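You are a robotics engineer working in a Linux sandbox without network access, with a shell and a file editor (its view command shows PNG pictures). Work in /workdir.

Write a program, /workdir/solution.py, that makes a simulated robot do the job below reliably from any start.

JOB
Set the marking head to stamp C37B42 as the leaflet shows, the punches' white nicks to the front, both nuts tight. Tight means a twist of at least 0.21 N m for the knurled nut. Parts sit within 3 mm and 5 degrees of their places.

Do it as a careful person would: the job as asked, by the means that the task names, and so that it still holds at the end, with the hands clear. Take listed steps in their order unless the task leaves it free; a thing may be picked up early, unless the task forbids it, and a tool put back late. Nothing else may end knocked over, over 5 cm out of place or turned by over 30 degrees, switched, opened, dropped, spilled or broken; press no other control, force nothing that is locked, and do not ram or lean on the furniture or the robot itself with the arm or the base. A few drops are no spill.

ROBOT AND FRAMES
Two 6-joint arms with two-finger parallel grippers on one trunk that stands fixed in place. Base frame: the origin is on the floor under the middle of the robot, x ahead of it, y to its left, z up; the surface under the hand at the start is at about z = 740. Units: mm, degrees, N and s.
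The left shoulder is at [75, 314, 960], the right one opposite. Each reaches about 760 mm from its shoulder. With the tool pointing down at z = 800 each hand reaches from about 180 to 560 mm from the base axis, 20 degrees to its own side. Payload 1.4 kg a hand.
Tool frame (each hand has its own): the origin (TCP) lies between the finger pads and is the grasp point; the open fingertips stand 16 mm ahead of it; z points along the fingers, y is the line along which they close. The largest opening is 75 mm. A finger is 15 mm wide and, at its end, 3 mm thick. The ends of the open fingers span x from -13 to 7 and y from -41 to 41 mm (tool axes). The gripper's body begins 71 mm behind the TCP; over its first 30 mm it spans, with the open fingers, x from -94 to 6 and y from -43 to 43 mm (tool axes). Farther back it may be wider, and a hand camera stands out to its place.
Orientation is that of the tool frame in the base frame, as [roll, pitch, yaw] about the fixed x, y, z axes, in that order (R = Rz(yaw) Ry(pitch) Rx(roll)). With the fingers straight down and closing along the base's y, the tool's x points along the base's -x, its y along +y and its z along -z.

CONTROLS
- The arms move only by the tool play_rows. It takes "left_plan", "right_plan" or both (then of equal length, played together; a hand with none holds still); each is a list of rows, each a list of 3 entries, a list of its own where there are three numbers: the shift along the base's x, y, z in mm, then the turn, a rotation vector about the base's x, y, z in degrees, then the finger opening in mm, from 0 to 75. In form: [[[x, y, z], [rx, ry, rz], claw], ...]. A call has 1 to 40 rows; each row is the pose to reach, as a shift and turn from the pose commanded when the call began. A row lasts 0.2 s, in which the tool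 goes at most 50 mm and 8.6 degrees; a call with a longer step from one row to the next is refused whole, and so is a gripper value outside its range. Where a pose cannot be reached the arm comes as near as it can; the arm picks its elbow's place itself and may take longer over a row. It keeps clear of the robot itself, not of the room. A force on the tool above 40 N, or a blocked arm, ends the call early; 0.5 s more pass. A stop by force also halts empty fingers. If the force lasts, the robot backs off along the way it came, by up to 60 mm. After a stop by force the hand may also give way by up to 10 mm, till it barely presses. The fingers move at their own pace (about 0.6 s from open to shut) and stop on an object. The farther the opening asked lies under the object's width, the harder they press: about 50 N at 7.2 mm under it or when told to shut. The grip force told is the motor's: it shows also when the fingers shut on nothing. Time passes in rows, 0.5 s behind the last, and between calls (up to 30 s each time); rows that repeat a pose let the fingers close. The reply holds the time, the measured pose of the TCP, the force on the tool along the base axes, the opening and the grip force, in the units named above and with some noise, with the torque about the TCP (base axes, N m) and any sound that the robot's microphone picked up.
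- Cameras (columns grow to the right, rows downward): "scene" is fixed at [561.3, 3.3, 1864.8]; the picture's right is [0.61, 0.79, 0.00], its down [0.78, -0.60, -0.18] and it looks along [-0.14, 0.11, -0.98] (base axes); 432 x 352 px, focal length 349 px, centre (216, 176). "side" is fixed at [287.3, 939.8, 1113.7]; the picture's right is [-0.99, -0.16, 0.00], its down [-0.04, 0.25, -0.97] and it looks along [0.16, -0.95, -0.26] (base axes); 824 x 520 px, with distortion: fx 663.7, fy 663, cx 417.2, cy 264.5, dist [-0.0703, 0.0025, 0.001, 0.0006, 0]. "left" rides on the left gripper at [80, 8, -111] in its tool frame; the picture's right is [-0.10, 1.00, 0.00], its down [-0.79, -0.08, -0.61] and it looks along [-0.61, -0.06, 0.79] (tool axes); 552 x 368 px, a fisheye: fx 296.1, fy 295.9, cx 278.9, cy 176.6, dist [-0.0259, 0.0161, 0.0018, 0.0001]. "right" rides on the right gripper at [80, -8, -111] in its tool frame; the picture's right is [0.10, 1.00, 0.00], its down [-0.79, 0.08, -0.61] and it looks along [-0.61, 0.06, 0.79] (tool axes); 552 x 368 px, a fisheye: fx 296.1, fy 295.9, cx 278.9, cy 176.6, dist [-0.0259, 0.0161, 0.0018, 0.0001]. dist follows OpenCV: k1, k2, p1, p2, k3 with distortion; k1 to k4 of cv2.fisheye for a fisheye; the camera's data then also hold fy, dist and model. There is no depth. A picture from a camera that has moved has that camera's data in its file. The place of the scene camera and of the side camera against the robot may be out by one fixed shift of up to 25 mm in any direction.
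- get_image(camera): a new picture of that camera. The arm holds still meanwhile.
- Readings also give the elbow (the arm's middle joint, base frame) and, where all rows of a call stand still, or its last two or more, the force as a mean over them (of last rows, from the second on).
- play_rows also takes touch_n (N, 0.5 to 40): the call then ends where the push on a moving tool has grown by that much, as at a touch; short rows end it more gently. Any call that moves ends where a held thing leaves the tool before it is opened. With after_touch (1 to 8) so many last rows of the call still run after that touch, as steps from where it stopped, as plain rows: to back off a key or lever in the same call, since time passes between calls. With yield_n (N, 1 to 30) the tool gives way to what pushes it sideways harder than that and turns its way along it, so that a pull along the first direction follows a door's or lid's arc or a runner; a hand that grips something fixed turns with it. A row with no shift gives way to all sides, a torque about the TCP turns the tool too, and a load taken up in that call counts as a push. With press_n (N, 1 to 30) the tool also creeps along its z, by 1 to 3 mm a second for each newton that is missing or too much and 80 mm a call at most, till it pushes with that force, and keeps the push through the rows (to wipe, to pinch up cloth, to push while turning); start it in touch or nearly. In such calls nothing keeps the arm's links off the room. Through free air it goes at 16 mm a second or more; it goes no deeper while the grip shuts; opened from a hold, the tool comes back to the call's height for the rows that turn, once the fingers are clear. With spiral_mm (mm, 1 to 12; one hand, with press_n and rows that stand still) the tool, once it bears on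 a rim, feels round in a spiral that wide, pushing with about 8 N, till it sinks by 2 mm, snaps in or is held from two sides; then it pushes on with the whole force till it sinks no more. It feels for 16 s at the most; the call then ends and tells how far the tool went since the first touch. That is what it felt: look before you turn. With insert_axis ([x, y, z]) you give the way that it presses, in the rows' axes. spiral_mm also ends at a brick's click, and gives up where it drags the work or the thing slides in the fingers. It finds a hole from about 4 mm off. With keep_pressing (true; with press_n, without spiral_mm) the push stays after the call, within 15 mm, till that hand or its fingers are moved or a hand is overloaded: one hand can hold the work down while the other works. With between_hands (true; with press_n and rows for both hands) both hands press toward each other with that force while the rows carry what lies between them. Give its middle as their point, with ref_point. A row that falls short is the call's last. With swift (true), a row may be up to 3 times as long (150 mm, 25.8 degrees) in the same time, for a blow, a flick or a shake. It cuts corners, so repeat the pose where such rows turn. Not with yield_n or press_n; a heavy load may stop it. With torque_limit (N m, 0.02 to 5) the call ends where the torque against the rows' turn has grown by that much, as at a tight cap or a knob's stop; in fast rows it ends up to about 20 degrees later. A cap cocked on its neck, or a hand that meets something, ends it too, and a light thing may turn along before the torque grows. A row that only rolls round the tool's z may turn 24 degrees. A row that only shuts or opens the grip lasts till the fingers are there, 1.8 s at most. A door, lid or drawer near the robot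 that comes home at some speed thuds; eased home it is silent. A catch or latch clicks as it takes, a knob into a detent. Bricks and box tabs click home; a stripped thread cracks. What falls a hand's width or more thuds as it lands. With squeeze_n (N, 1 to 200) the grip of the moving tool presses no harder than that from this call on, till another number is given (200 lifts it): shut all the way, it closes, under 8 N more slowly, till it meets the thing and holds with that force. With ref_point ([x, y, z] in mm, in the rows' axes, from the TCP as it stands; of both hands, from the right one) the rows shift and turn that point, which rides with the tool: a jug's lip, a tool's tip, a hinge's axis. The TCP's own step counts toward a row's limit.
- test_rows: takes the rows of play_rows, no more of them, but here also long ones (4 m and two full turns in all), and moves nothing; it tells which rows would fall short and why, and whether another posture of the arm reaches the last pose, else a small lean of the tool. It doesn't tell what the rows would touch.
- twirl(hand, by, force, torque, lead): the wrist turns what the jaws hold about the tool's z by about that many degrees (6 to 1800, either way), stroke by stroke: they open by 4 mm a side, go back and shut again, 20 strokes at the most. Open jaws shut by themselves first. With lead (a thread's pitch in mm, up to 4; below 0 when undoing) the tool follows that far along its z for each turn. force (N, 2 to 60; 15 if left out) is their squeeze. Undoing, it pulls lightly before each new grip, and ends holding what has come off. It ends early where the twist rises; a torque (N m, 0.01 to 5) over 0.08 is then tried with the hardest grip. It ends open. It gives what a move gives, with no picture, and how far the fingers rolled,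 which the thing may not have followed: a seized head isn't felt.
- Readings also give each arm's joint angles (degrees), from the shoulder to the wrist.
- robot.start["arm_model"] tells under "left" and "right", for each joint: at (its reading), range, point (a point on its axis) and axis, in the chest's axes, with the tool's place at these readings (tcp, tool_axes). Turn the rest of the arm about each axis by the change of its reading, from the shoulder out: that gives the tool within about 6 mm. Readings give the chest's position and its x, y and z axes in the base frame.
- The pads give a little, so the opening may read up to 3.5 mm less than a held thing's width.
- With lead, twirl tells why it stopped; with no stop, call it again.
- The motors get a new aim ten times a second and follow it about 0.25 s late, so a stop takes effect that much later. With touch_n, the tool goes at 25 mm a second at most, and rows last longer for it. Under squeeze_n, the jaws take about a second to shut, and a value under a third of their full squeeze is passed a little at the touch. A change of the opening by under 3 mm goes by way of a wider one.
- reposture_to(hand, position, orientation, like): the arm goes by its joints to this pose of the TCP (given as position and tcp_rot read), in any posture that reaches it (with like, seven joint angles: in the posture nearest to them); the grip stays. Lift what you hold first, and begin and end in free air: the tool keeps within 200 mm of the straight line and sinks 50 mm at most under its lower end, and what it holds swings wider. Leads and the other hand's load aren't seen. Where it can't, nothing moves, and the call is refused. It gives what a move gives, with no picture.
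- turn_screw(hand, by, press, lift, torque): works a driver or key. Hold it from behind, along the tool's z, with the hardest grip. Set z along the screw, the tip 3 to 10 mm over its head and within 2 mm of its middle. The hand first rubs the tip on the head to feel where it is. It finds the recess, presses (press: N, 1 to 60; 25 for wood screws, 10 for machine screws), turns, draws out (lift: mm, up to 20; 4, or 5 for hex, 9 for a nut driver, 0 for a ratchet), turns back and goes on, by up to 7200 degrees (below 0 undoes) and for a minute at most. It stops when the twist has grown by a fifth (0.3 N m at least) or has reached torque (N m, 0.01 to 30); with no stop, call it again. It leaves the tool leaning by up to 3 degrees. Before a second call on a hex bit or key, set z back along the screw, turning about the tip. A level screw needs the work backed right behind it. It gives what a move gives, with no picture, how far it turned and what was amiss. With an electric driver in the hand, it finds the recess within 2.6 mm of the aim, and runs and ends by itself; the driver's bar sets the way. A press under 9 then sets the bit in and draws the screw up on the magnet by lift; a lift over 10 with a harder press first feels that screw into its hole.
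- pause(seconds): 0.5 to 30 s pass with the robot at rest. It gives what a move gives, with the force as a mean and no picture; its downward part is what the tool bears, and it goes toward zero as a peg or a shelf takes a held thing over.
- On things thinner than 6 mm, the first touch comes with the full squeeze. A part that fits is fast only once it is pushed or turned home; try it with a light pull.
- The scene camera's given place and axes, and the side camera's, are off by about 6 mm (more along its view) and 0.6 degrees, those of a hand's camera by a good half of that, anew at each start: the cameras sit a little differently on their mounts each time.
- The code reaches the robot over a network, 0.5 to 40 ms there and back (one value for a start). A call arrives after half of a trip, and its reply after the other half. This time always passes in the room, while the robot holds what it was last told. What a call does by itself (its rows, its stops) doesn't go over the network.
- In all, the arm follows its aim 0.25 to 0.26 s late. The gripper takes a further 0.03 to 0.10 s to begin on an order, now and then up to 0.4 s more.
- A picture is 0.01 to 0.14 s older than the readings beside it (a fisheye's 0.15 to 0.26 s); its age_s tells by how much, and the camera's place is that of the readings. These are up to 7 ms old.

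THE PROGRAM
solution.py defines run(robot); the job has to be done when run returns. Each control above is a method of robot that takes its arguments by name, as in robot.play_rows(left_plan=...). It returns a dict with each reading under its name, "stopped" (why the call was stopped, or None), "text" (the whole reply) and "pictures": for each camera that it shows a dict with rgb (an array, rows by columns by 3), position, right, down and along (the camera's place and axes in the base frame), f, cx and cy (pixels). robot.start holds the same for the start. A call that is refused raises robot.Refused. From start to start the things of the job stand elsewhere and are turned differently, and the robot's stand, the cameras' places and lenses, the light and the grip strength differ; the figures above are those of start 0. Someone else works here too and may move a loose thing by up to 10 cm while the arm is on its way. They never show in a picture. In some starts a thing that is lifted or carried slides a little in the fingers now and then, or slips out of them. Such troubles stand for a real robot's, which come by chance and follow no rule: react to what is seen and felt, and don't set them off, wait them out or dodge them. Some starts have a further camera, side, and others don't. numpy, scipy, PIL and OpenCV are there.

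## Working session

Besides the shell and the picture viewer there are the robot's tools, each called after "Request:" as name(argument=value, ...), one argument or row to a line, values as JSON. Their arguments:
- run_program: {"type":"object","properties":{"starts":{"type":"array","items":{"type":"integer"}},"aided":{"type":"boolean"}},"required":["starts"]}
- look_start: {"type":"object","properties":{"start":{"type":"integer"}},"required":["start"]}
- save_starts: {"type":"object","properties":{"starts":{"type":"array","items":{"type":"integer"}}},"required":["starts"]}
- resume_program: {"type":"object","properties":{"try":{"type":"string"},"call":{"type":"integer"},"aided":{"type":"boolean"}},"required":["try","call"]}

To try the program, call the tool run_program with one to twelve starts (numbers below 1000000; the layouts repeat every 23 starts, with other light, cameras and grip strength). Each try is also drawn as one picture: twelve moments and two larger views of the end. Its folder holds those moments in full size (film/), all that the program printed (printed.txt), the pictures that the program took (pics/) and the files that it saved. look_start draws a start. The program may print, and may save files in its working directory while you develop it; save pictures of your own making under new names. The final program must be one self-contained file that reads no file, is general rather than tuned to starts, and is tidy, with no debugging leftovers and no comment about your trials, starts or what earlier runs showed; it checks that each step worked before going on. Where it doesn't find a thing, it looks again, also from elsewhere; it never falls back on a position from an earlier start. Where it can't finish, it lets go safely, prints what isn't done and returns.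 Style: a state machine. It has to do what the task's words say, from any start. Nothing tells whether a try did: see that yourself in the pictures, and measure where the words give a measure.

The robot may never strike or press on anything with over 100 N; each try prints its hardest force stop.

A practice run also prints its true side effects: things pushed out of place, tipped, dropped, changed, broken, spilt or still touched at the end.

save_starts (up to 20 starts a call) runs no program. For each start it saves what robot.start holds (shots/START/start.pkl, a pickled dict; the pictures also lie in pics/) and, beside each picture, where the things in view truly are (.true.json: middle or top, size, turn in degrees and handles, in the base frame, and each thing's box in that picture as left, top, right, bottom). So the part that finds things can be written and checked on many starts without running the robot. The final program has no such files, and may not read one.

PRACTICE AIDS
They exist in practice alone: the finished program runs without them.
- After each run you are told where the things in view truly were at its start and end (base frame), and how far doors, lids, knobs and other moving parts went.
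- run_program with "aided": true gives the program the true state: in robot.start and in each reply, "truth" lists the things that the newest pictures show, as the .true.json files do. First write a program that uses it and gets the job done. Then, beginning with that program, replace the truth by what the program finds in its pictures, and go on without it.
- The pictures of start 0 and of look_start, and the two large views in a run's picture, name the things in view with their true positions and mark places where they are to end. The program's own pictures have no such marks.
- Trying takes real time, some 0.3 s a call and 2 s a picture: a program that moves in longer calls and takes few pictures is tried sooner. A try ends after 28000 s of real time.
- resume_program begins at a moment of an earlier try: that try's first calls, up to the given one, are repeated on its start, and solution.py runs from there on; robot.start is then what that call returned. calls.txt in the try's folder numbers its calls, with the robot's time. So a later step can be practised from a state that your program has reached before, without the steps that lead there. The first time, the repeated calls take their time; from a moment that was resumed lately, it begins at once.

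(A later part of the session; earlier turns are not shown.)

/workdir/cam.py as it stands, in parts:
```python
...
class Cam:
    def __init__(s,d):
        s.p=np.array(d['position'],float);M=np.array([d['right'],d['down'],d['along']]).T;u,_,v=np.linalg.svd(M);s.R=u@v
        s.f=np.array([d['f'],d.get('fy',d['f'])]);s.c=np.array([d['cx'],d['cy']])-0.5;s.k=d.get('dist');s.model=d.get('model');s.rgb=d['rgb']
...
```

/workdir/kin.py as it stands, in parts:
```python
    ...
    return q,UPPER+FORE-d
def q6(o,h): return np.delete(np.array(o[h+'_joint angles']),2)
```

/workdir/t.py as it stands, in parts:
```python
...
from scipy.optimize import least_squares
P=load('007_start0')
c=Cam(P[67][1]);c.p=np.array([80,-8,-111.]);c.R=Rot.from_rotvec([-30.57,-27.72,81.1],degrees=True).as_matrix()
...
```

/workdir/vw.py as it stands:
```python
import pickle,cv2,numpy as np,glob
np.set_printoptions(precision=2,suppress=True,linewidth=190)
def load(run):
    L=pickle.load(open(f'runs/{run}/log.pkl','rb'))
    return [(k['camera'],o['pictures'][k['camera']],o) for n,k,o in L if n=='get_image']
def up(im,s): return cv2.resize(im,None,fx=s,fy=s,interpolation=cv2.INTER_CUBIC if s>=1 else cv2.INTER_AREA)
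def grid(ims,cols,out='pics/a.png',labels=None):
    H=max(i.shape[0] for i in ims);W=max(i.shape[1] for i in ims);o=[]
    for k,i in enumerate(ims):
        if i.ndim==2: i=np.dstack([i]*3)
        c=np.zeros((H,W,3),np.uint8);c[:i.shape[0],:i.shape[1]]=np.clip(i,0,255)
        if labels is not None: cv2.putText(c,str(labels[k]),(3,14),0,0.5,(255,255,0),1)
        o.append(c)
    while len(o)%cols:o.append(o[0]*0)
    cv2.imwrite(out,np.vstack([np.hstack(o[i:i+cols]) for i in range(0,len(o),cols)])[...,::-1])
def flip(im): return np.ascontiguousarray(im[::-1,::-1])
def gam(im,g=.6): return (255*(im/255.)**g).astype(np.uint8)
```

View /workdir/pics/a.png

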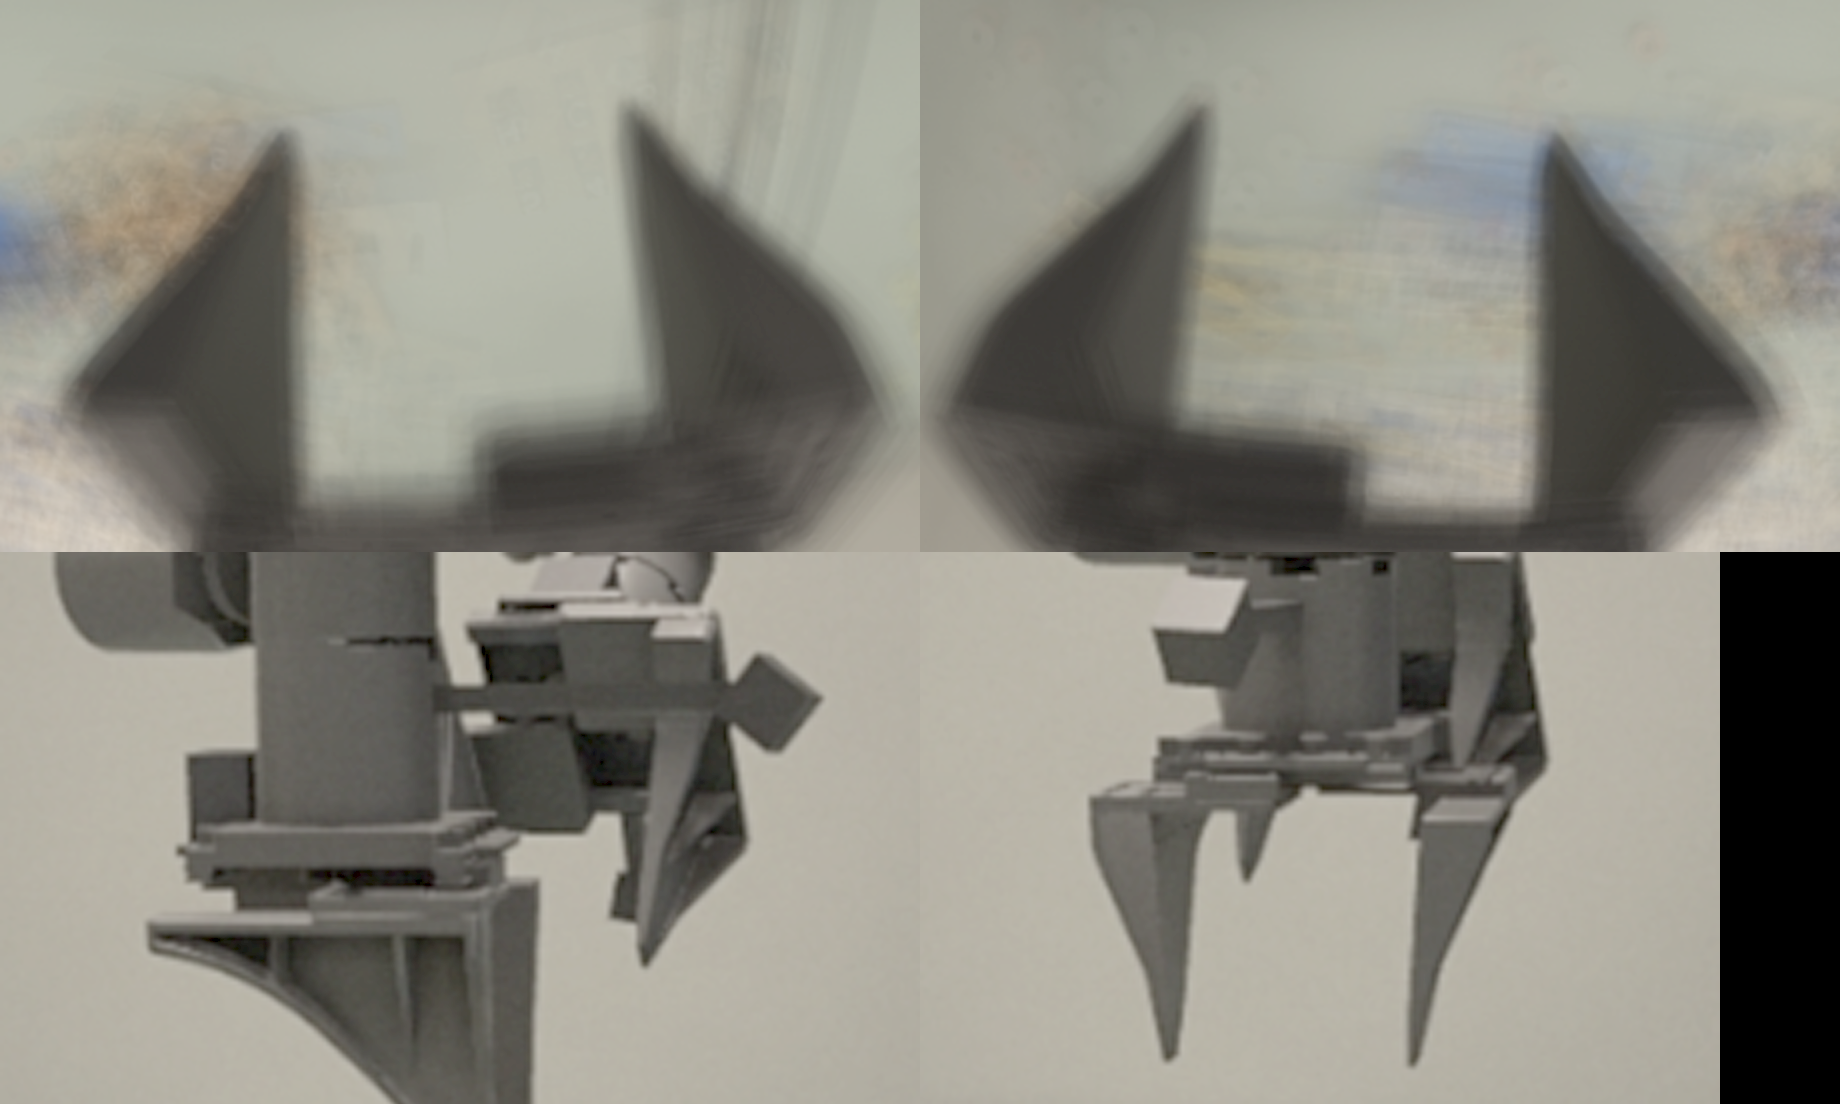

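```bash
mkdir -p /workdir/src; cd /workdir; cat > src/a_geom.py <<'E'
"""Sets the marking head: six punches, two sleeves, the stripper plate, two nuts.

The overhead camera gives rough places. The hand cameras then fit wire models of
the parts to their pictures, which also calibrates the soft arms. A state machine
(class Job) fetches and fits each part in the leaflet's order and checks each step.
Units are mm, degrees, N and N m; a pose is a 4 x 4 matrix.
"""
import itertools

import cv2
import numpy as np
from scipy.spatial.transform import Rotation

cv2.setNumThreads(1)

# ---------------------------------------------------------------- geometry

EX, EY, EZ = np.eye(3)


def turn(axis, degrees):
    """Pose(s) turned about the x, y or z axis (0, 1, 2)."""
    angle = np.radians(np.asarray(degrees, float))
    out = np.zeros(angle.shape + (4, 4))
    j, k = (axis + 1) % 3, (axis + 2) % 3
    out[..., axis, axis] = out[..., 3, 3] = 1
    out[..., j, j] = out[..., k, k] = np.cos(angle)
    out[..., k, j] = np.sin(angle)
    out[..., j, k] = -out[..., k, j]
    return out


def shift(*xyz):
    """Pose(s) shifted by a vector, or by its three parts."""
    vector = np.asarray(xyz[0], float) if len(xyz) == 1 else np.stack(np.broadcast_arrays(*xyz), -1)
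    out = np.zeros(vector.shape[:-1] + (4, 4)) + np.eye(4)
    out[..., :3, 3] = vector
    return out


def pose_of(six):
    """Pose(s) from a shift and a rotation vector."""
    six = np.asarray(six, float)
    out = shift(six[..., :3])
    out[..., :3, :3] = Rotation.from_rotvec(six[..., 3:], degrees=True).as_matrix()
    return out


def six_of(pose):
    spin = Rotation.from_matrix(pose[..., :3, :3]).as_rotvec(degrees=True)
    return np.concatenate([pose[..., :3, 3], spin], -1)


def inverse(pose):
    out = pose.copy()
    out[..., :3, :3] = np.swapaxes(pose[..., :3, :3], -1, -2)
    out[..., :3, 3:] = -out[..., :3, :3] @ pose[..., :3, 3:]
    return out


def place_of(pose):
    return pose[..., :3, 3]


def apply(pose, points):
    return points @ np.swapaxes(pose[..., :3, :3], -1, -2) + pose[..., None, :3, 3]


def nudged(pose, six):
    """The pose shifted, and turned about its own origin, in the parent's axes."""
    six = np.asarray(six, float)
    out = pose_of(six) @ pose
    out[..., :3, 3] = place_of(pose) + six[..., :3]
    return out


def between(start, end):
    """The nudge that leads from one pose to another."""
    six = six_of(end @ inverse(start))
    six[..., :3] = place_of(end) - place_of(start)
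    return six


def yaw_of(pose):
    return np.degrees(np.arctan2(pose[..., 1, 0], pose[..., 0, 0]))


def lean_of(pose):
    return np.degrees(np.arccos(np.clip(pose[..., 2, 2], -1, 1)))


def upright(pose):
    return shift(place_of(pose)) @ turn(2, yaw_of(pose))


def norm(vectors):
    return np.linalg.norm(vectors, axis=-1)


def unit(vectors):
    return vectors / (norm(vectors)[..., None] + 1e-12)


def lattice(*axes):
    return np.stack(np.meshgrid(*axes, indexing='ij'), -1).reshape(-1, len(axes)).astype(float)


def span(reach, step):
    count = int(round(reach / step))
    return np.arange(-count, count + 1) * float(step)


# -------------------------------------------------------------- kinematics

SIDE = {'left': 1.0, 'right': -1.0}
JOINT_LOW = np.array([-148.0, -88, 2, -88, 2, -118])
JOINT_HIGH = np.array([173.0, 118, 175, 88, 178, 118])
UPPER_ARM = 264.0
FOREARM = np.array([245.0, 0, 60])
WRIST_LINK = 74.0
SHOULDER_OFFSET = 20.0
WRIST_TO_TOOL = np.array([44.0, 0, 166.3])
TOOL_DOWN = np.diag([-1.0, 1, -1, 1])


def shoulder(hand):
    return np.array([60, 300 * SIDE[hand], 960.0])


def links(hand, q):
    """The frames behind each of the six joints, and the tool's."""
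    q, side = np.asarray(q, float), SIDE[hand]
    frames = [shift(shoulder(hand)) @ turn(2, -side * q[..., 0])]
    for step in (shift(SHOULDER_OFFSET, 0, 0) @ turn(1, q[..., 1]),
                 shift(0, 0, UPPER_ARM) @ turn(1, q[..., 2] - 90),
                 shift(FOREARM) @ turn(1, q[..., 3] - 90),
                 shift(0, 0, -WRIST_LINK) @ turn(0, side * (q[..., 4] - 90)),
                 turn(2, side * q[..., 5]),
                 TOOL_DOWN @ shift(WRIST_TO_TOOL)):
        frames.append(frames[-1] @ step)
    return frames


def forward(hand, q):
    return links(hand, q)[-1]


def joint_axes(hand, q):
    """A point on each joint's axis, and its direction."""
    frames, side = links(hand, q), SIDE[hand]
    local = (-side * EZ, EY, EY, EY, side * EX, side * EZ)
    return (np.stack([place_of(frame) for frame in frames[:6]], -2),
            np.stack([frame[..., :3, :3] @ axis for frame, axis in zip(frames, local)], -2))


def solve_joints(hand, tool):
    """Joint angles for tool pose(s), and the arm's length left over (below 0: out of reach)."""
    side, forearm = SIDE[hand], norm(FOREARM)
    wrist = place_of(tool) - tool[..., :3, :3] @ WRIST_TO_TOOL - shoulder(hand)
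    heading = np.degrees(np.arctan2(wrist[..., 1], wrist[..., 0]))
    rest = turn(2, -heading) @ tool @ TOOL_DOWN
    pitch = np.arctan2(rest[..., 0, 2], rest[..., 2, 2])
    roll = -np.arcsin(np.clip(rest[..., 1, 2], -1, 1))
    spin = np.arctan2(rest[..., 1, 0], rest[..., 1, 1])
    out = norm(wrist[..., :2]) - SHOULDER_OFFSET + WRIST_LINK * np.sin(pitch)
    up = wrist[..., 2] + WRIST_LINK * np.cos(pitch)
    length = np.hypot(out, up)
    bend = np.arccos(np.clip((length ** 2 - UPPER_ARM ** 2 - forearm ** 2) / (2 * UPPER_ARM * forearm), -1, 1))
    second = np.degrees(np.arctan2(out, up) - np.arctan2(forearm * np.sin(bend), UPPER_ARM + forearm * np.cos(bend)))
    third = np.degrees(bend + np.arctan2(FOREARM[2], FOREARM[0]))
    q = np.stack([-side * heading, second, third, np.degrees(pitch) - second - third + 180,
                  90 + side * np.degrees(roll), side * np.degrees(spin)], -1)
    return q, UPPER_ARM + forearm - length


E
cat > src/b_vision.py <<'E'
# ------------------------------------------------------------------ vision

ANY, DARK, LIGHT, RED, BLUE, YELLOW = range(6)
TINTS = np.array([[0, 0, 0], [-1, 0, 0], [1, 0, 0], [0, 1, 0], [0, 0, -1], [0, 0.5, 0.87]], float)


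class Edges:
    """Points on a model's edges, with the edge's direction, the way to its inner side and that side's tint."""

    def __init__(self, points, along, inward, tint, weight=1.0):
        self.points = np.asarray(points, float)
        self.along, self.inward = (np.broadcast_to(v, self.points.shape) for v in (along, inward))
        self.tint, self.weight = (np.broadcast_to(v, len(self.points)) for v in (tint, weight))

    def fields(self):
        return self.points, self.along, self.inward, self.tint, self.weight

    def __len__(self):
        return len(self.points)

    def __getitem__(self, chosen):
        return Edges(*(field[chosen] for field in self.fields()))

    def moved(self, pose):
        axes = pose[:3, :3].T
        return Edges(apply(pose, self.points), self.along @ axes, self.inward @ axes, self.tint, self.weight)


def joined(parts):
    return Edges(*(np.concatenate(fields) for fields in zip(*(part.fields() for part in parts))))


def line(start, end, count, inward, tint, weight=1.0):
    start, end = np.array(start, float), np.array(end, float)
    share = (np.arange(count)[:, None] + 0.8) / (count + 0.6)
    return Edges(start + share * (end - start), unit(end - start), inward, tint, weight)


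def rectangle(half_x, half_y, z, counts, tint, weight=1.0):
    sides = []
    for s in (-1, 1):
        sides.append(line((-half_x, s * half_y, z), (half_x, s * half_y, z), counts[0], -s * EY, tint, weight))
        sides.append(line((s * half_x, -half_y, z), (s * half_x, half_y, z), counts[1], -s * EX, tint, weight))
    return joined(sides)


def circle(radius, z, count, tint, weight=1.0):
    outward = turn(2, np.arange(count) * 360 / count)[:, :3, 0]
    return Edges(radius * outward + z * EZ, np.cross(EZ, outward), -outward, tint, weight)


def box_edges(half_x, half_y, low, high, counts, tint, eye, crease=0.5):
    """A box as seen from eye: its outline with the tint inside, its creases with a smaller weight."""
    middle, half = (low + high) / 2 * EZ, np.array([half_x, half_y, (high - low) / 2])
    axes, parts = np.eye(3), []
    for i, a, b in itertools.product(range(3), (-1, 1), (-1, 1)):
        j, k = (i + 1) % 3, (i + 2) % 3
        faces = int(a * (eye - middle)[j] > half[j]) + int(b * (eye - middle)[k] > half[k])
        centre = middle + a * half[j] * axes[j] + b * half[k] * axes[k]
        if faces == 1 or (faces == 2 and crease):
            parts.append(line(centre - half[i] * axes[i], centre + half[i] * axes[i], counts[i],
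                              -a * axes[j] - b * axes[k], *((tint, 1.0) if faces == 1 else (ANY, crease))))
    return joined(parts)


def flanks(radius, low, high, count, tint, eye, weight=1.0):
    """The two straight sides of an upright cylinder as seen from eye."""
    toward = unit(eye * [1, 1, 0])
    ratio = min(radius / norm(eye[:2]), 0.99)
    sides = [ratio * toward + s * np.sqrt(1 - ratio ** 2) * np.cross(EZ, toward) for s in (-1, 1)]
    return joined([line(radius * out + low * EZ, radius * out + high * EZ, count, -out, tint, weight)
                   for out in sides])


class Solid:
    """A box, or with rounded a cylinder, standing on the xy plane of its pose."""

    def __init__(self, pose, half_x, half_y, low, high, rounded=False):
        self.pose = pose @ shift(0, 0, (low + high) / 2)
        self.back = inverse(self.pose)
        self.half = np.array([half_x, half_y, (high - low) / 2])
        self.rounded = rounded

    def distance(self, points):
        local = np.abs(points @ self.back[:3, :3].T + self.back[:3, 3])
        if self.rounded:
            beyond = np.stack([norm(local[..., :2]), local[..., 2]], -1) - self.half[1:]
        else:
            beyond = local - self.half
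        return norm(np.maximum(beyond, 0)) + np.minimum(beyond.max(-1), 0)

    def hides(self, eye, points, margin=-0.3):
        start = apply(self.back, eye[None])[0]
        way = apply(self.back, points) - start + 1e-9
        half = self.half + margin
        one, two = (-half - start) / way, (half - start) / way
        enter, leave = np.minimum(one, two).max(1), np.maximum(one, two).min(1)
        if self.rounded:
            square = (way[:, :2] ** 2).sum(1)
            nearest = -(way[:, :2] @ start[:2]) / square
            depth = np.sqrt(np.maximum(nearest ** 2 - (start[:2] @ start[:2] - half[0] ** 2) / square, 0))
            enter, leave = np.maximum(enter, nearest - depth), np.minimum(leave, nearest + depth)
        return (enter < leave) & (enter < 1) & (leave > 0)


def sample(image, pixels):
    pixels = np.asarray(pixels, np.float32)
    values = cv2.remap(image, pixels.reshape(len(pixels), -1, 2), None, cv2.INTER_LINEAR)
    return values.reshape(pixels.shape[:-1] + image.shape[2:])


class Fit:
    """A model's pose, the share of its visible edges found there, their number, and the pose's information."""

    def __init__(self, pose, share=0.0, count=0, information=None):
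        self.pose, self.share, self.count, self.information = pose, share, count, information

    def good(self, share=0.6, count=20):
        return self.share >= share and self.count >= count


class View:
    """A picture with its lens and the camera's pose."""

    def __init__(self, picture):
        self.rgb = np.asarray(picture['rgb'], np.uint8)
        self.focal = np.array([picture['f'], picture.get('fy', picture['f'])])
        self.centre = np.array([picture['cx'], picture['cy']]) - 0.5
        self.fisheye = picture.get('model') == 'fisheye'
        self.bend = np.asarray(picture.get('dist', np.zeros(5)), float)
        self.pose = shift(picture['position'])
        axes = np.transpose([picture['right'], picture['down'], picture['along']])
        self.pose[:3, :3] = Rotation.from_matrix(axes).as_matrix()
        smooth = cv2.GaussianBlur(self.rgb.astype(np.float32) / 255, (0, 0), 0.6)
        self.lab = cv2.cvtColor(smooth, cv2.COLOR_RGB2Lab)
        self.free = np.zeros(self.rgb.shape[:2], np.uint8)
        self.free[3:-3, 3:-3] = 255
        self.maps = {}

    def project(self, points):
        local = (points - place_of(self.pose)) @ self.pose[:3, :3]
        flat, k = local[..., :2], self.bend
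        if self.fisheye:
            radius = np.hypot(flat[..., :1], flat[..., 1:]) + 1e-9
            angle = np.minimum(np.arctan2(radius, local[..., 2:]), 1.6)
            square = angle * angle
            flat = flat * (angle * (1 + square * (k[0] + square * (k[1] + square * (k[2] + square * k[3])))) / radius)
        else:
            flat = flat / np.maximum(local[..., 2:], 1)
            square = np.minimum((flat * flat).sum(-1, keepdims=True), 2)
            flat = flat * (1 + square * (k[0] + square * k[1]))
        return flat * self.focal + self.centre

    def eye(self, pose):
        """The camera's place in a model's frame."""
        return place_of(inverse(pose) @ self.pose)

    def shows(self, points, solids=()):
        seen = sample(self.free, self.project(points)) > 250
        for solid in solids:
            seen &= ~solid.hides(place_of(self.pose), points)
        return seen

    def flat(self, image, pose, xs, ys):
        """The image as it lies on the xy plane of a pose; rows go with ys, columns with xs."""
        points = lattice(ys, xs, [0])[:, [1, 0, 2]]
        return sample(image, self.project(apply(pose, points)).reshape(len(ys), len(xs), 2))

    def trace(self, edges):
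        """Where edge points fall in the picture, and their normals toward the inner side."""
        pixels = self.project(edges.points)
        along = unit(self.project(edges.points + 0.1 * edges.along) - pixels)
        normals = along[:, ::-1] * [1, -1]
        inward = ((self.project(edges.points + 0.1 * edges.inward) - pixels) * normals).sum(1, keepdims=True)
        return pixels, np.where(inward < 0, -normals, normals)

    def seek(self, pixels, normals, tints, reach):
        """For each point, the offset along its normal of the likeliest edge, and that edge's contrast."""
        steps = span(reach + 1, 0.5)
        across = pixels[:, None] + steps[:, None] * normals[:, None]
        along = (normals[:, ::-1] * [1, -1])[:, None]
        profile = sum(sample(self.lab, across + k * along) for k in (-1.5, -0.5, 0.5, 1.5)) / 4
        slope = profile[:, 2:] - profile[:, :-2]
        contrast = norm(slope) * 60 / (profile[:, 1:-1, 0] + 20)
        agrees = np.einsum('nsc,nc->ns', slope, TINTS[tints]) >= 0.15 * norm(slope) * (tints != ANY)[:, None]
        agrees &= sample(self.free, across[:, 1:-1]) > 250
        before, here, after = contrast[:, :-2], contrast[:, 1:-1], contrast[:, 2:]
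        peak = (here >= before) & (here > after) & (here > 1.3) & agrees[:, 1:-1]
        offsets = steps[2:-2] + 0.25 * (before - after) / np.minimum(before - 2 * here + after, -1e-6)
        best = (peak * np.sqrt(here) / (1 + (1.5 * steps[2:-2] / reach) ** 2)).argmax(1)
        rows = np.arange(len(pixels))
        return offsets[rows, best] * peak[rows, best], (here * peak)[rows, best]

    def fit(self, model, pose, spread, solids=(), reaches=(5, 3, 2), prior=None):
        """Moves a model onto the picture's edges. spread: how far it may be from prior, as a nudge."""
        prior = pose if prior is None else prior
        stiffness = np.diag(1 / np.square(np.asarray(spread, float)))
        for reach in reaches:
            edges = model(self.eye(pose))
            edges = edges[self.shows(apply(pose, edges.points), solids)]
            if len(edges) < 6:
                return Fit(pose)
            placed = edges.moved(pose)
            pixels, normals = self.trace(placed)
            offsets, contrast = self.seek(pixels, normals, edges.tint, reach)
            slide = np.einsum('nak,nk->na', self.project(placed.points[:, None] + 0.1 * np.eye(3))
                              - pixels[:, None], normals) / 0.1
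            slopes = np.hstack([slide, np.radians(np.cross(placed.points - place_of(pose), slide))])
            trust = edges.weight * np.minimum(contrast / 5, 1) / 0.6 ** 2
            step, away = np.zeros(6), between(prior, pose)
            for scale in np.geomspace(reach, 0.25 * reach, 6):
                weights = trust / (1 + ((offsets - slopes @ step) / scale) ** 2 / 2) ** 2
                information = slopes.T * weights @ slopes
                step = np.linalg.solve(information + stiffness, slopes.T * weights @ offsets - stiffness @ away)
            pose = nudged(pose, step)
        found = (contrast > 0) & (np.abs(offsets - slopes @ step) < 0.9)
        return Fit(pose, np.average(found, weights=edges.weight), len(edges), information)

    def edge_maps(self, blur):
        """For eight directions of the normal: how near each pixel is to such an edge, less the local clutter."""
        if blur not in self.maps:
            smooth = cv2.GaussianBlur(self.lab, (0, 0), 0.9)
            gain = (60 / (smooth[..., :1] + 20)) / 8
            dx, dy = (cv2.Sobel(smooth, cv2.CV_32F, *order) * gain for order in ((1, 0), (0, 1)))
            xx, yy, xy = (dx * dx).sum(2), (dy * dy).sum(2), (dx * dy).sum(2)
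            angle, size = np.arctan2(2 * xy, xx - yy) / 2, np.sqrt(xx + yy) * 100
            ridge = cv2.Canny(np.int16(size * np.cos(angle)), np.int16(size * np.sin(angle)), 80, 140, L2gradient=True)
            maps = []
            for k in range(8):
                chosen = (ridge > 0) & (self.free > 0) & (np.abs(np.sin(angle - k * np.pi / 8)) < 0.34)
                near = np.exp(-0.5 * (cv2.distanceTransform(np.uint8(~chosen), cv2.DIST_L2, 3).clip(0, 9 * blur) / blur) ** 2)
                maps.append((near - 0.6 * cv2.blur(near, (41, 41))) * (self.free > 0))
            self.maps[blur] = np.float32(maps)
        return self.maps[blur]

    def search(self, model, pose, nudges, spread, solids=(), blur=2.5, tries=4):
        """Tries the model at each nudge of pose, fits it from the likeliest ones and gives the best fit."""
        edges = model(self.eye(pose))
        edges = edges[np.linspace(0, len(edges) - 1, min(len(edges), 130)).astype(int)]
        normals = self.trace(edges.moved(pose))[1]
        direction = np.round(np.arctan2(normals[:, 1], normals[:, 0]) * 8 / np.pi).astype(int) % 8
        maps, poses, scores = self.edge_maps(blur), nudged(pose, nudges), []
        limit = np.array(self.free.shape[::-1]) - 1
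        for first in range(0, len(poses), 500):
            pixels = (self.project(apply(poses[first:first + 500], edges.points)) + 0.5).astype(int).clip(0, limit)
            scores.append(maps[direction, pixels[..., 1], pixels[..., 0]] @ edges.weight)
        scores = np.concatenate(scores)
        marks = self.project(apply(poses, edges.points[::len(edges) // 5]))
        fits = []
        for _ in range(tries):
            best = scores.argmax()
            fits.append(self.fit(model, poses[best], spread, solids, (2 * blur + 1, 4, 3, 2)))
            scores[norm(marks - marks[best]).mean(1) < 2.5 * blur] = -np.inf
        most = max(fit.count for fit in fits)
        return max(fits, key=lambda fit: fit.share * (fit.count / (most + 1)) ** 0.3)


E
cat > geo.py <<'E'
exec(open('src/a_geom.py').read()+open('src/b_vision.py').read())
from vw import *
G=dict(L=100,W=26,Z=65.,Zb=33,PP=20,PX=8.5,PY=10.5,S=83,SR=4,ST=97,BL=75,BW=60,BZ=12,H=82,HR=5,WX=60,WY=11.5,QX=9,QY=11,sh=46,hx=504.8,hy=99.5,hyaw=-90.3,bx=457.6,by=323.9,byaw=-78.3,px=610.7,py=-154.7,pyaw=-75,RP=40,RY=26)
def head(g,eye):
    p=[box_edges(g['L'],g['W'],g['Zb'],g['Z'],(24,8,4),ANY,eye),box_edges(g['BL'],g['BW'],0,g['BZ'],(14,12,2),BLUE,eye)]
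    p+=[rectangle(g['PX'],g['PY'],g['Z'],(4,4),DARK).moved(shift((i-2.5)*g['PP'],0,0)) for i in range(6)]
    for s in(-1,1): p.append(flanks(g['SR'],g['Z'],g['Z']+22,6,ANY,eye-[s*g['S'],0,0]).moved(shift(s*g['S'],0,0)))
    return joined(p)
def block(g,eye):
    p=[box_edges(105,55,0,20,(24,12,3),YELLOW,eye)]
    for i in range(5):
        for s in(-1,1):
            c=np.array([(i-2)*g['RP'],s*g['RY'],0]);e=box_edges(8,10,20,44,(0,0,4),DARK,eye-c,0)
            p+=[e.moved(shift(c)),rectangle(g['QX'],g['QY'],20,(3,3),DARK).moved(shift(c))]
    return joined(p)
def plate(g,eye):
    return joined([box_edges(98,24,14,22,(24,8,1),YELLOW,eye),rectangle(g['WX'],g['WY'],22,(14,4),ANY)]+[circle(g['HR'],22,12,DARK).moved(shift(s*g['H'],0,0)) for s in(-1,1)])
def poses(g): return [shift(g[k+'x'],g[k+'y'],740)@turn(2,g[k+'yaw']) for k in 'hbp']
def solids(g):
    H,B,P=poses(g)
    S=[Solid(H,g['L'],g['W'],g['Zb'],g['Z']),Solid(H,g['BL'],g['BW'],0,g['BZ']),Solid(H,22,22,0,40,True),Solid(B,105,55,0,20),Solid(P,98,24,14,22)]
    S+=[Solid(H@shift(s*g['S'],0,0),4,4,60,g['ST'],True) for s in(-1,1)]+[Solid(B@shift((i-2)*40,s*26,0),8,10,8,52) for i in range(5) for s in(-1,1)]
    return S
def world(g,eye,g0=None):
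    return joined([f(g,apply(inverse(T0),eye[None])[0]).moved(T) for f,T,T0 in zip((head,block,plate),poses(g),poses(g0 or g))])
def toolpose(o,h):
    T=shift(o[h+'_position']);T[:3,:3]=Rotation.from_euler('xyz',o[h+'_tcp_rot'],degrees=True).as_matrix();return T
FING=np.array([[6,0,16],[6,3,16],[-9,0,16],[-9,3,16],[6,7,-12],[6,24,-48],[6,24,-68],[-25,1,-12],[-60,3,-48],[-92,3,-60],[6,4,-68]])
def mask(v,T,gap):
    m=np.zeros_like(v.free)
    for s in(-1,1): cv2.fillConvexPoly(m,cv2.convexHull(np.int32(v.project(apply(T,(FING+[0,gap/2,0])*[1,s,1])))),255)
    m[262:,95:460]=255
    v.free[cv2.dilate(m,np.ones((17,17)))>0]=0
def draw(v,E,s=2,im=None,col=(255,0,255)):
    im=up(v.rgb,s) if im is None else im
    for u in v.project(E.points): cv2.circle(im,tuple(np.int32(((u+.5)*s-.5)*16).tolist()),14,col,-1,cv2.LINE_AA,4)
    return im
E
cat > ba1.py <<'E'
from geo import *
import time
out=[];t0=time.time()
for run in ('007_start0','007_start23','007_start46'):
    P=load(run);corr={}
    for i,(h,pic,o) in enumerate(P[:63]):
        if 27<=i<32 or i in(54,55,61,62): continue
        v=View(pic);T=toolpose(o,h);mask(v,T,75);C0=v.pose.copy()
        if h in corr: v.pose=C0@corr[h]
        C=v.pose.copy();S=solids(G)
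        E=world(G,place_of(C));keep=np.ones(len(E),bool)
        for s in S: keep&=~s.hides(place_of(C),E.points)
        E=E[keep&(np.abs(v.project(E.points)-[276,184])<[290,200]).all(1)].moved(shift(-place_of(C)));O=shift(place_of(C))
        r=3 if h in corr else 7
        f=v.search(lambda e:E,O,lattice([0],[0],[0],span(r,1),span(r,1),span(r,1)),[8,8,8,3,3,3],blur=3)
        f=v.fit(lambda e:E,f.pose,[8,8,8,3,3,3])
        v.pose=O@inverse(f.pose)@C
        if f.share>.55: corr[h]=inverse(C0)@v.pose;out.append((run,i,h,v.pose,C0,T,np.delete(o[h+'_joint angles'],2)))
        print(int(f.share*100),end=' ')
    print(time.time()-t0)
pickle.dump(out,open('ba1.pkl','wb'))
E
python ba1.py
```

```text
65 61 67 64 55 65 65 58 58 60 59 0 55 58 62 79 65 66 60 64 63 57 49 55 59 60 55 84 73 70 73 80 76 77 75 82 74 73 73 75 76 79 74 74 80 71 74 78 78 69 76 82 68 64 3.346367597579956
81 81 71 83 83 81 81 82 77 74 76 0 78 72 81 87 76 73 79 76 84 75 75 75 72 70 64 82 68 67 66 81 77 69 69 80 69 70 68 67 75 75 71 70 75 72 72 77 67 73 76 80 65 60 6.548896074295044
72 73 65 78 75 73 77 70 72 71 70 0 69 71 73 80 71 68 75 69 78 68 66 69 70 68 61 66 56 55 59 71 61 58 58 76 56 58 62 59 62 66 55 53 66 57 55 66 63 71 72 77 59 49 9.638362646102905
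```

```bash
cd /workdir; cat > ba2.py <<'E'
from geo import *
D=[list(d) for d in pickle.load(open('ba1.pkl','rb'))]
PP={r:load(r) for r in set(d[0] for d in D)}
free=[k for k in G if k not in('bx','by','px','py','ST','sh','RP')]
g=dict(G);bias=0
for it,reach in enumerate([4,4,3,3,2,2,2]):
    Hs=np.eye(len(free)+1)*1e-2;bs=np.zeros(len(free)+1);back=[];sh=[];ims=[];rr=[]
    for d in D:
        run,i,h,C,C0,T,q=d;v=View(PP[run][i][1]);mask(v,T,75);v.pose=C;eye=place_of(C)
        E=world(g,eye);k=v.shows(E.points,solids(g));E=E[k]
        u,n=v.trace(E);off,con=v.seek(u,n,E.tint,reach)
        a,b=[sample(v.lab,u+(off+s)[:,None]*n)[:,0] for s in(-2,2)];pol=(b-a)/(a+b+1e-3)
        off=off-bias*pol
        sl=np.einsum('nak,nk->na',v.project(E.points[:,None]+.1*np.eye(3))-u[:,None],n)/.1
        J=np.hstack([sl,np.radians(np.cross(E.points-eye,sl))])
        K=[]
        for f in free:
            E2=world({**g,f:g[f]+1e-4},eye,g);K.append(((E2.points[k]-E.points)*sl).sum(1)/1e-4)
        K=np.array(K+[pol]).T
        w=np.minimum(con/5,1)/(1+(off/(reach/3))**2/2)**2
        A=np.linalg.inv(J.T*w@J+1e-3*np.eye(6));B=J.T*w@K
        Hs+=K.T*w@K-B.T@A@B;bs+=K.T*w@off-B.T@A@(J.T*w@off);back.append((A,B,J.T*w@off))
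        sh.append(np.mean((con>0)&(abs(off)<.9)));rr.append(np.median(abs(off[con>0])))
        if it==6 and (run,i) in[('007_start23',2),('007_start23',23),('007_start23',34),('007_start0',57)]: ims.append(flip(draw(v,E,1.7))[200:])
    x=np.linalg.solve(Hs,bs);bias+=x[-1]
    for f,e in zip(free,x): g[f]+=e
    for d,(A,B,b) in zip(D,back):
        O=shift(place_of(d[3]));d[3]=O@inverse(nudged(O,A@(b-B@x)))@d[3]
    print(np.mean(sh),np.mean(rr),bias)
print({k:round(float(v),2) for k,v in g.items()})
pickle.dump([d+[b[0]] for d,b in zip(D,back)],open('ba2.pkl','wb'));pickle.dump(g,open('g.pkl','wb'));grid(ims,2)
E
python ba2.py
```

```text
0.7022385761509005 0.49948736838954433 -1.0304085536253773
0.8734790123533781 0.24906476341694145 -1.2041857786544288
0.8885271769434768 0.2378280612137947 -1.213697755440296
0.8892862197187438 0.23425601823202746 -1.2139937798595233
0.8895025839150492 0.22541277094460505 -1.1924533146800427
0.8880664718379973 0.21923619102986586 -1.185066443487963
0.8873397817229545 0.21760939156206624 -1.181922820569918
{'L': 97.58, 'W': 25.87, 'Z': 65.68, 'Zb': 34.42, 'PP': 19.52, 'PX': 8.4, 'PY': 10.43, 'S': 81.72, 'SR': 3.99, 'ST': 97.0, 'BL': 73.9, 'BW': 59.9, 'BZ': 11.57, 'H': 82.21, 'HR': 4.47, 'WX': 58.8, 'WY': 12.13, 'QX': 10.06, 'QY': 11.85, 'sh': 46.0, 'hx': 504.51, 'hy': 100.44, 'hyaw': -90.1, 'bx': 457.6, 'by': 323.9, 'byaw': -78.35, 'px': 610.7, 'py': -154.7, 'pyaw': -75.45, 'RP': 40.0, 'RY': 25.99}
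```

View /workdir/pics/a.png

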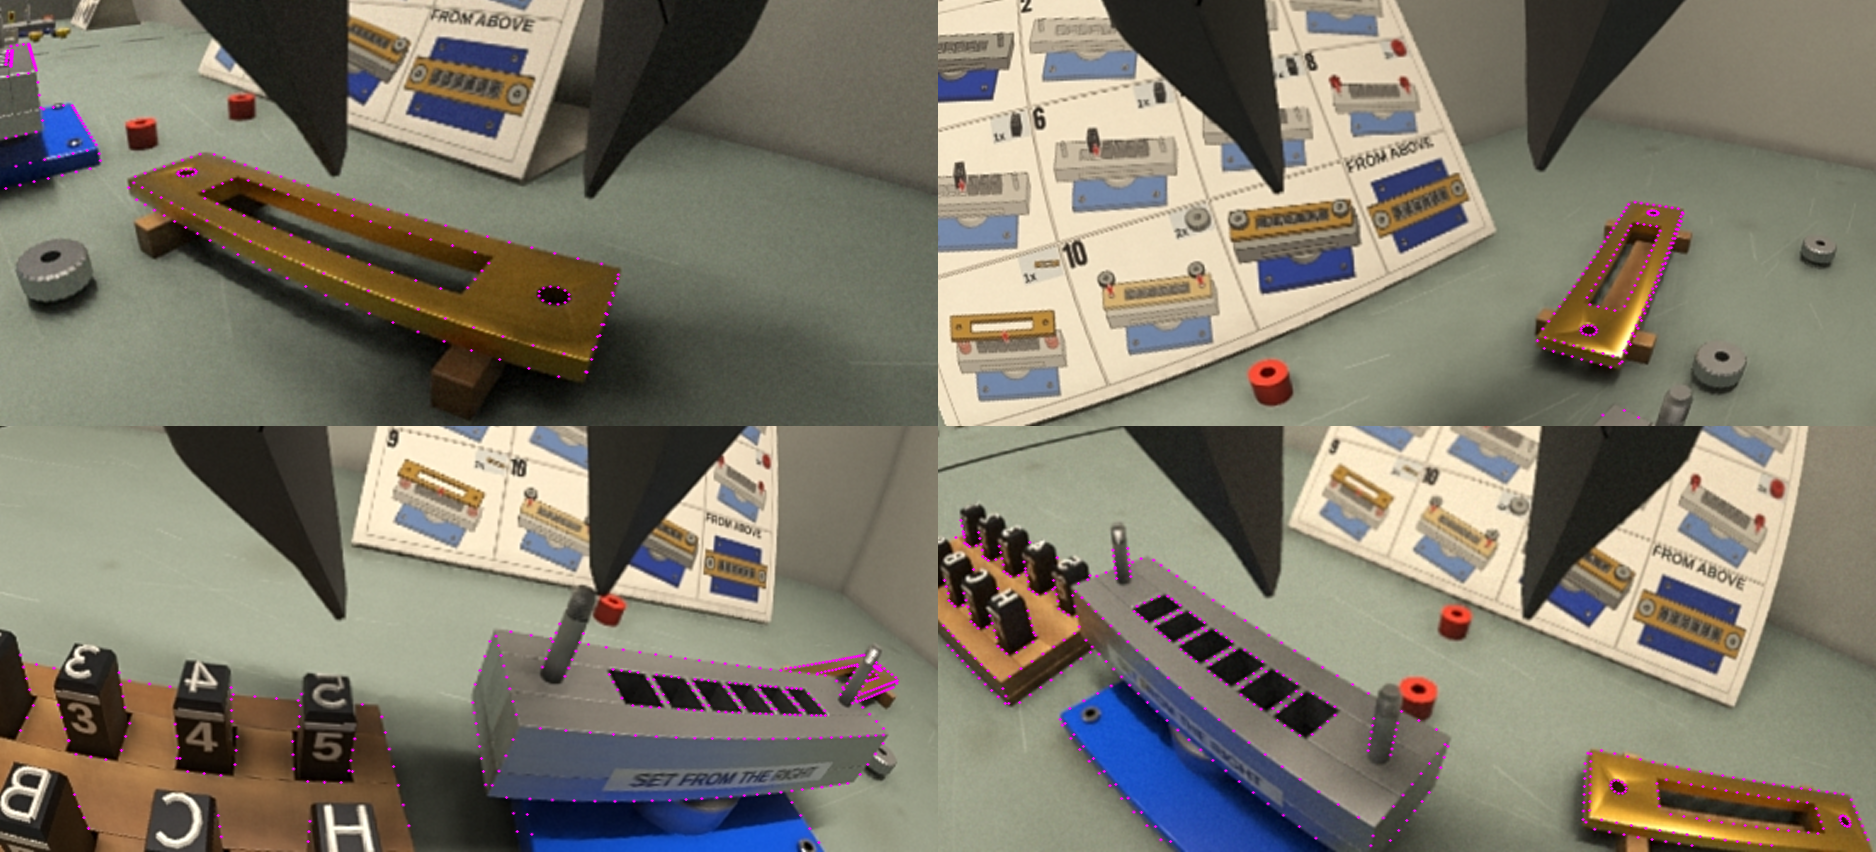

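```bash
cd /workdir; sed -i 's|contrast = norm(slope) \* 60 / (profile\[:, 1:-1, 0\] + 20)|contrast = norm(slope) * 60 / (profile[..., :1].mean(1) + 20)|' src/b_vision.py
sed -i 's/^G=dict.*/G=dict(L=98,W=26,Z=66.,Zb=34,PP=19.6,PX=8.4,PY=10.4,S=82,SR=4,ST=98,BL=74,BW=60,BZ=12,H=82,HR=4.5,WX=59,WY=12,QX=10,QY=12,sh=46,hx=504.6,hy=100,hyaw=-90.1,bx=457.6,by=323.9,byaw=-78.3,px=610.7,py=-154.7,pyaw=-75.4,RP=40,RY=26)/' geo.py
sed -i "s/('bx','by','px','py','ST','sh','RP')/('bx','by','ST','sh','RP')/" ba2.py
python ba1.py | cut -c1-100; python ba2.py | tail -2
cat > t.py <<'E'
from geo import *
D=pickle.load(open('ba2.pkl','rb'))
for run in ('007_start0','007_start23','007_start46'):
  for h in SIDE:
    E=np.array([between(d[5],d[3]@inverse(d[4])@d[5]) for d in D if d[0]==run and d[2]==h and np.sqrt(np.diag(d[7]))[:3].max()<.5])
    print(run,h,len(E),E.mean(0),E.std(0))
E
python t.py
```

```text
74 80 68 78 77 78 78 72 79 81 76 0 81 79 76 86 81 72 68 67 85 84 78 79 83 71 73 88 88 86 92 90 91 89
87 91 78 91 91 93 88 90 91 87 90 0 94 89 86 98 85 79 88 83 93 95 92 93 93 83 89 90 87 87 92 91 91 86
84 86 73 92 89 89 85 87 88 88 87 0 92 87 82 88 83 76 85 77 91 93 90 91 93 79 86 86 81 76 86 90 89 80
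0.8892471380834663 0.19200442956588823 -0.5869197393371612
{'L': 98.13, 'W': 25.99, 'Z': 65.89, 'Zb': 34.39, 'PP': 19.63, 'PX': 8.44, 'PY': 10.47, 'S': 82.18, 'SR': 4.01, 'ST': 98.0, 'BL': 74.44, 'BW': 60.2, 'BZ': 11.5, 'H': 82.35, 'HR': 4.49, 'WX': 58.91, 'WY': 12.12, 'QX': 9.98, 'QY': 11.88, 'sh': 46.0, 'hx': 504.71, 'hy': 99.67, 'hyaw': -90.13, 'bx': 457.6, 'by': 323.9, 'byaw': -78.36, 'px': 611.08, 'py': -156.65, 'pyaw': -75.52, 'RP': 40.0, 'RY': 26.04}
007_start0 left 10 [-2.58  1.03  3.87 -0.55  0.83 -1.09] [1.25 3.46 0.79 0.63 0.3  0.36]
007_start0 right 14 [-0.76 -8.17 -7.64 -3.2   1.5  -0.08] [1.23 1.03 1.67 0.24 0.21 0.12]
007_start23 left 15 [-1.72  2.74 -3.14  0.37  0.5  -1.01] [1.11 3.67 1.62 0.53 0.26 0.28]
007_start23 right 14 [-0.44 -8.87 -9.56 -3.23  1.12 -0.28] [1.29 0.7  2.02 0.23 0.2  0.14]
007_start46 left 12 [-7.36 -0.94  3.41  0.02  0.81 -1.39] [1.11 3.67 1.14 0.57 0.28 0.32]
007_start46 right 11 [  5.81  -3.35 -10.57  -3.33   1.34  -0.35] [1.23 1.54 1.   0.24 0.22 0.15]
```

```bash
cd /workdir; sed -i "s/^free=.*/free=['hx','hy','hyaw','byaw','px','py','pyaw','Z','Zb','BL','BZ','WX','PX','PY','PP']/" ba2.py; python ba2.py | tail -2
cat > plot.py <<'E'
from vw import *
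def scatter(sets,title='',W=440,H=300):
    im=np.full((H,W,3),255,np.uint8);X=np.concatenate([s[0] for s in sets]);Y=np.concatenate([s[1] for s in sets])
    x0,x1,y0,y1=X.min(),X.max()+1e-9,Y.min(),Y.max()+1e-9
    f=lambda x,y:(int(10+(x-x0)/(x1-x0)*(W-20)),int(H-10-(y-y0)/(y1-y0)*(H-35)))
    if x0<0<x1: cv2.line(im,f(0,y0),f(0,y1),(200,200,200))
    if y0<0<y1: cv2.line(im,f(x0,0),f(x1,0),(200,200,200))
    for (xs,ys),c in zip(sets,[(255,0,0),(0,150,0),(0,0,255),(200,130,0),(160,0,160),(0,160,160)]*5):
        for x,y in zip(xs,ys): cv2.circle(im,f(x,y),2,c,-1)
    cv2.putText(im,f'{title} x[{x0:.2f},{x1:.2f}] y[{y0:.2f},{y1:.2f}]',(3,14),0,.45,(0,0,0));cv2.rectangle(im,(0,0),(W-1,H-1),(0,0,0))
    return im
E
cat > arm1.py <<'E'
from geo import *
from plot import scatter
from scipy.optimize import least_squares
D=pickle.load(open('ba2.pkl','rb'))
NOM={'left':pose_of([80,8,-111,-28.46,-31.36,91.76]),'right':pose_of([80,-8,-111,-30.57,-27.72,81.1])}
def fineq(h,q,T):
    P,A=joint_axes(h,q);F=forward(h,q);J=np.vstack([np.radians(np.cross(A,place_of(F)-P)).T,A.T])
    W=np.array([1/.1]*3+[1/.04]*3);return q+np.linalg.lstsq(np.vstack([J*W[:,None],np.eye(6)/.04]),np.r_[between(F,T)*W,np.zeros(6)],rcond=None)[0]
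def tau(h,q):
    F=links(h,q);P,A=joint_axes(h,q);t=np.zeros(q.shape)
    for k,m,c in[(1,1.2,[0,0,130]),(2,.85,[120,0,50]),(3,.45,[50,0,-55]),(4,.35,[0,0,0]),(6,.7,[-40,0,-95])]:
        p=apply(F[k],np.array([c],float));t[...,:k+1]+=(-9.81e-3*m*np.cross(A,p-P)[...,2])[...,:k+1]
    return t
if __name__=='__main__':
  S=[[] for _ in range(12)]
  for run in ('007_start0','007_start23','007_start46'):
    for h in SIDE:
        d=[x for x in D if x[0]==run and x[2]==h and np.sqrt(np.diag(x[7]))[:3].max()<1]
        q=np.array([fineq(h,x[6],x[5]) for x in d]);C=np.array([x[3] for x in d]);t=tau(h,q)
        def err(x):
            return between(forward(h,q+x[:6]+x[12:18]*t+x[18:24]*np.tanh(t/.05)),C@inverse(nudged(NOM[h],x[6:12])))
        pri=np.r_[[1.5]*6,[1.5]*3,[.4]*3,[.2,.2,.2,1,1,1],[.5]*6]
        r=least_squares(lambda x:np.r_[(err(x)/[.5,.5,.5,.12,.12,.12]).ravel(),x/pri],np.zeros(24),loss='soft_l1')
        print(run,h,len(d),'res',err(r.x).std(0));print(r.x.reshape(4,6).ravel())
        T=C@inverse(nudged(NOM[h],r.x[6:12]));dq=solve_joints(h,T)[0]-q
        o=6*(h=='right')
        S[o].append((q[:,0],dq[:,0]));S[o+1].append((t[:,1],between(forward(h,q),T)[:,2]));S[o+2].append((t[:,3],dq[:,1:4].sum(1)));S[o+3].append((t[:,4],dq[:,4]));S[o+4].append((t[:,5],dq[:,5]))
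  grid([scatter(s,W=370) for s in S if s],5)
E
python arm1.py
```

```text
0.8900548652208402 0.19725588642682276 -0.5915743810649897
{'L': 98.0, 'W': 26.0, 'Z': 65.86, 'Zb': 34.46, 'PP': 19.6, 'PX': 8.43, 'PY': 10.46, 'S': 82.0, 'SR': 4.0, 'ST': 98.0, 'BL': 74.29, 'BW': 60.0, 'BZ': 11.57, 'H': 82.0, 'HR': 4.5, 'WX': 58.85, 'WY': 12.0, 'QX': 10.0, 'QY': 12.0, 'sh': 46.0, 'hx': 504.63, 'hy': 99.84, 'hyaw': -90.11, 'bx': 457.6, 'by': 323.9, 'byaw': -78.36, 'px': 611.04, 'py': -156.1, 'pyaw': -75.5, 'RP': 40.0, 'RY': 26.0}
007_start0 left 17 res [0.68 3.05 0.56 0.51 0.22 0.29]
[-0.36 -0.45 -0.34  0.02 -0.34 -1.03  0.84 -0.06 -4.35  0.41  0.34  0.07  0.    0.06  0.01  0.91  0.96 -0.06  0.   -0.05 -0.04  0.   -0.05 -0.34]
007_start0 right 25 res [0.74 0.95 0.95 0.14 0.14 0.1 ]
[-0.22  1.61 -3.8   2.21  1.72 -1.01 -0.68  0.54 -3.69 -0.36  0.5  -0.14  0.    0.    0.35  0.31  0.61 -0.   -0.    0.13 -0.16  0.14 -0.02 -0.02]
007_start23 left 21 res [0.47 2.92 1.32 0.38 0.14 0.25]
[-0.21  0.18 -0.8   0.22 -0.23 -1.28  1.53  0.99  1.1  -0.07 -0.11 -0.05  0.    0.01  0.12  0.35 -0.07 -0.03 -0.    0.02 -0.08  0.02 -0.05 -0.15]
007_start23 right 24 res [0.81 0.95 1.32 0.16 0.17 0.08]
[-0.23  2.09 -3.9   2.11  1.72 -0.96 -0.05  0.38 -0.95 -0.07  0.22 -0.11 -0.   -0.04  0.39  0.27  0.    0.01 -0.    0.14 -0.16  0.14  0.09  0.03]
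007_start46 left 22 res [0.41 2.91 1.1  0.39 0.16 0.28]
[-0.29 -0.18 -0.6   0.26 -0.52 -1.27  3.81 -1.31 -5.22  0.04  0.01  0.28 -0.    0.04  0.06  0.77  0.49  0.   -0.   -0.02 -0.06  0.03 -0.05  0.02]
007_start46 right 24 res [0.63 1.04 1.13 0.21 0.19 0.11]
[-0.19  2.12 -3.82  2.33  1.6  -0.68 -6.85  2.63  3.55  0.08  0.33 -0.26 -0.   -0.03  0.37 -0.06 -0.16 -0.01  0.    0.14 -0.16  0.15  0.03 -0.06]
```

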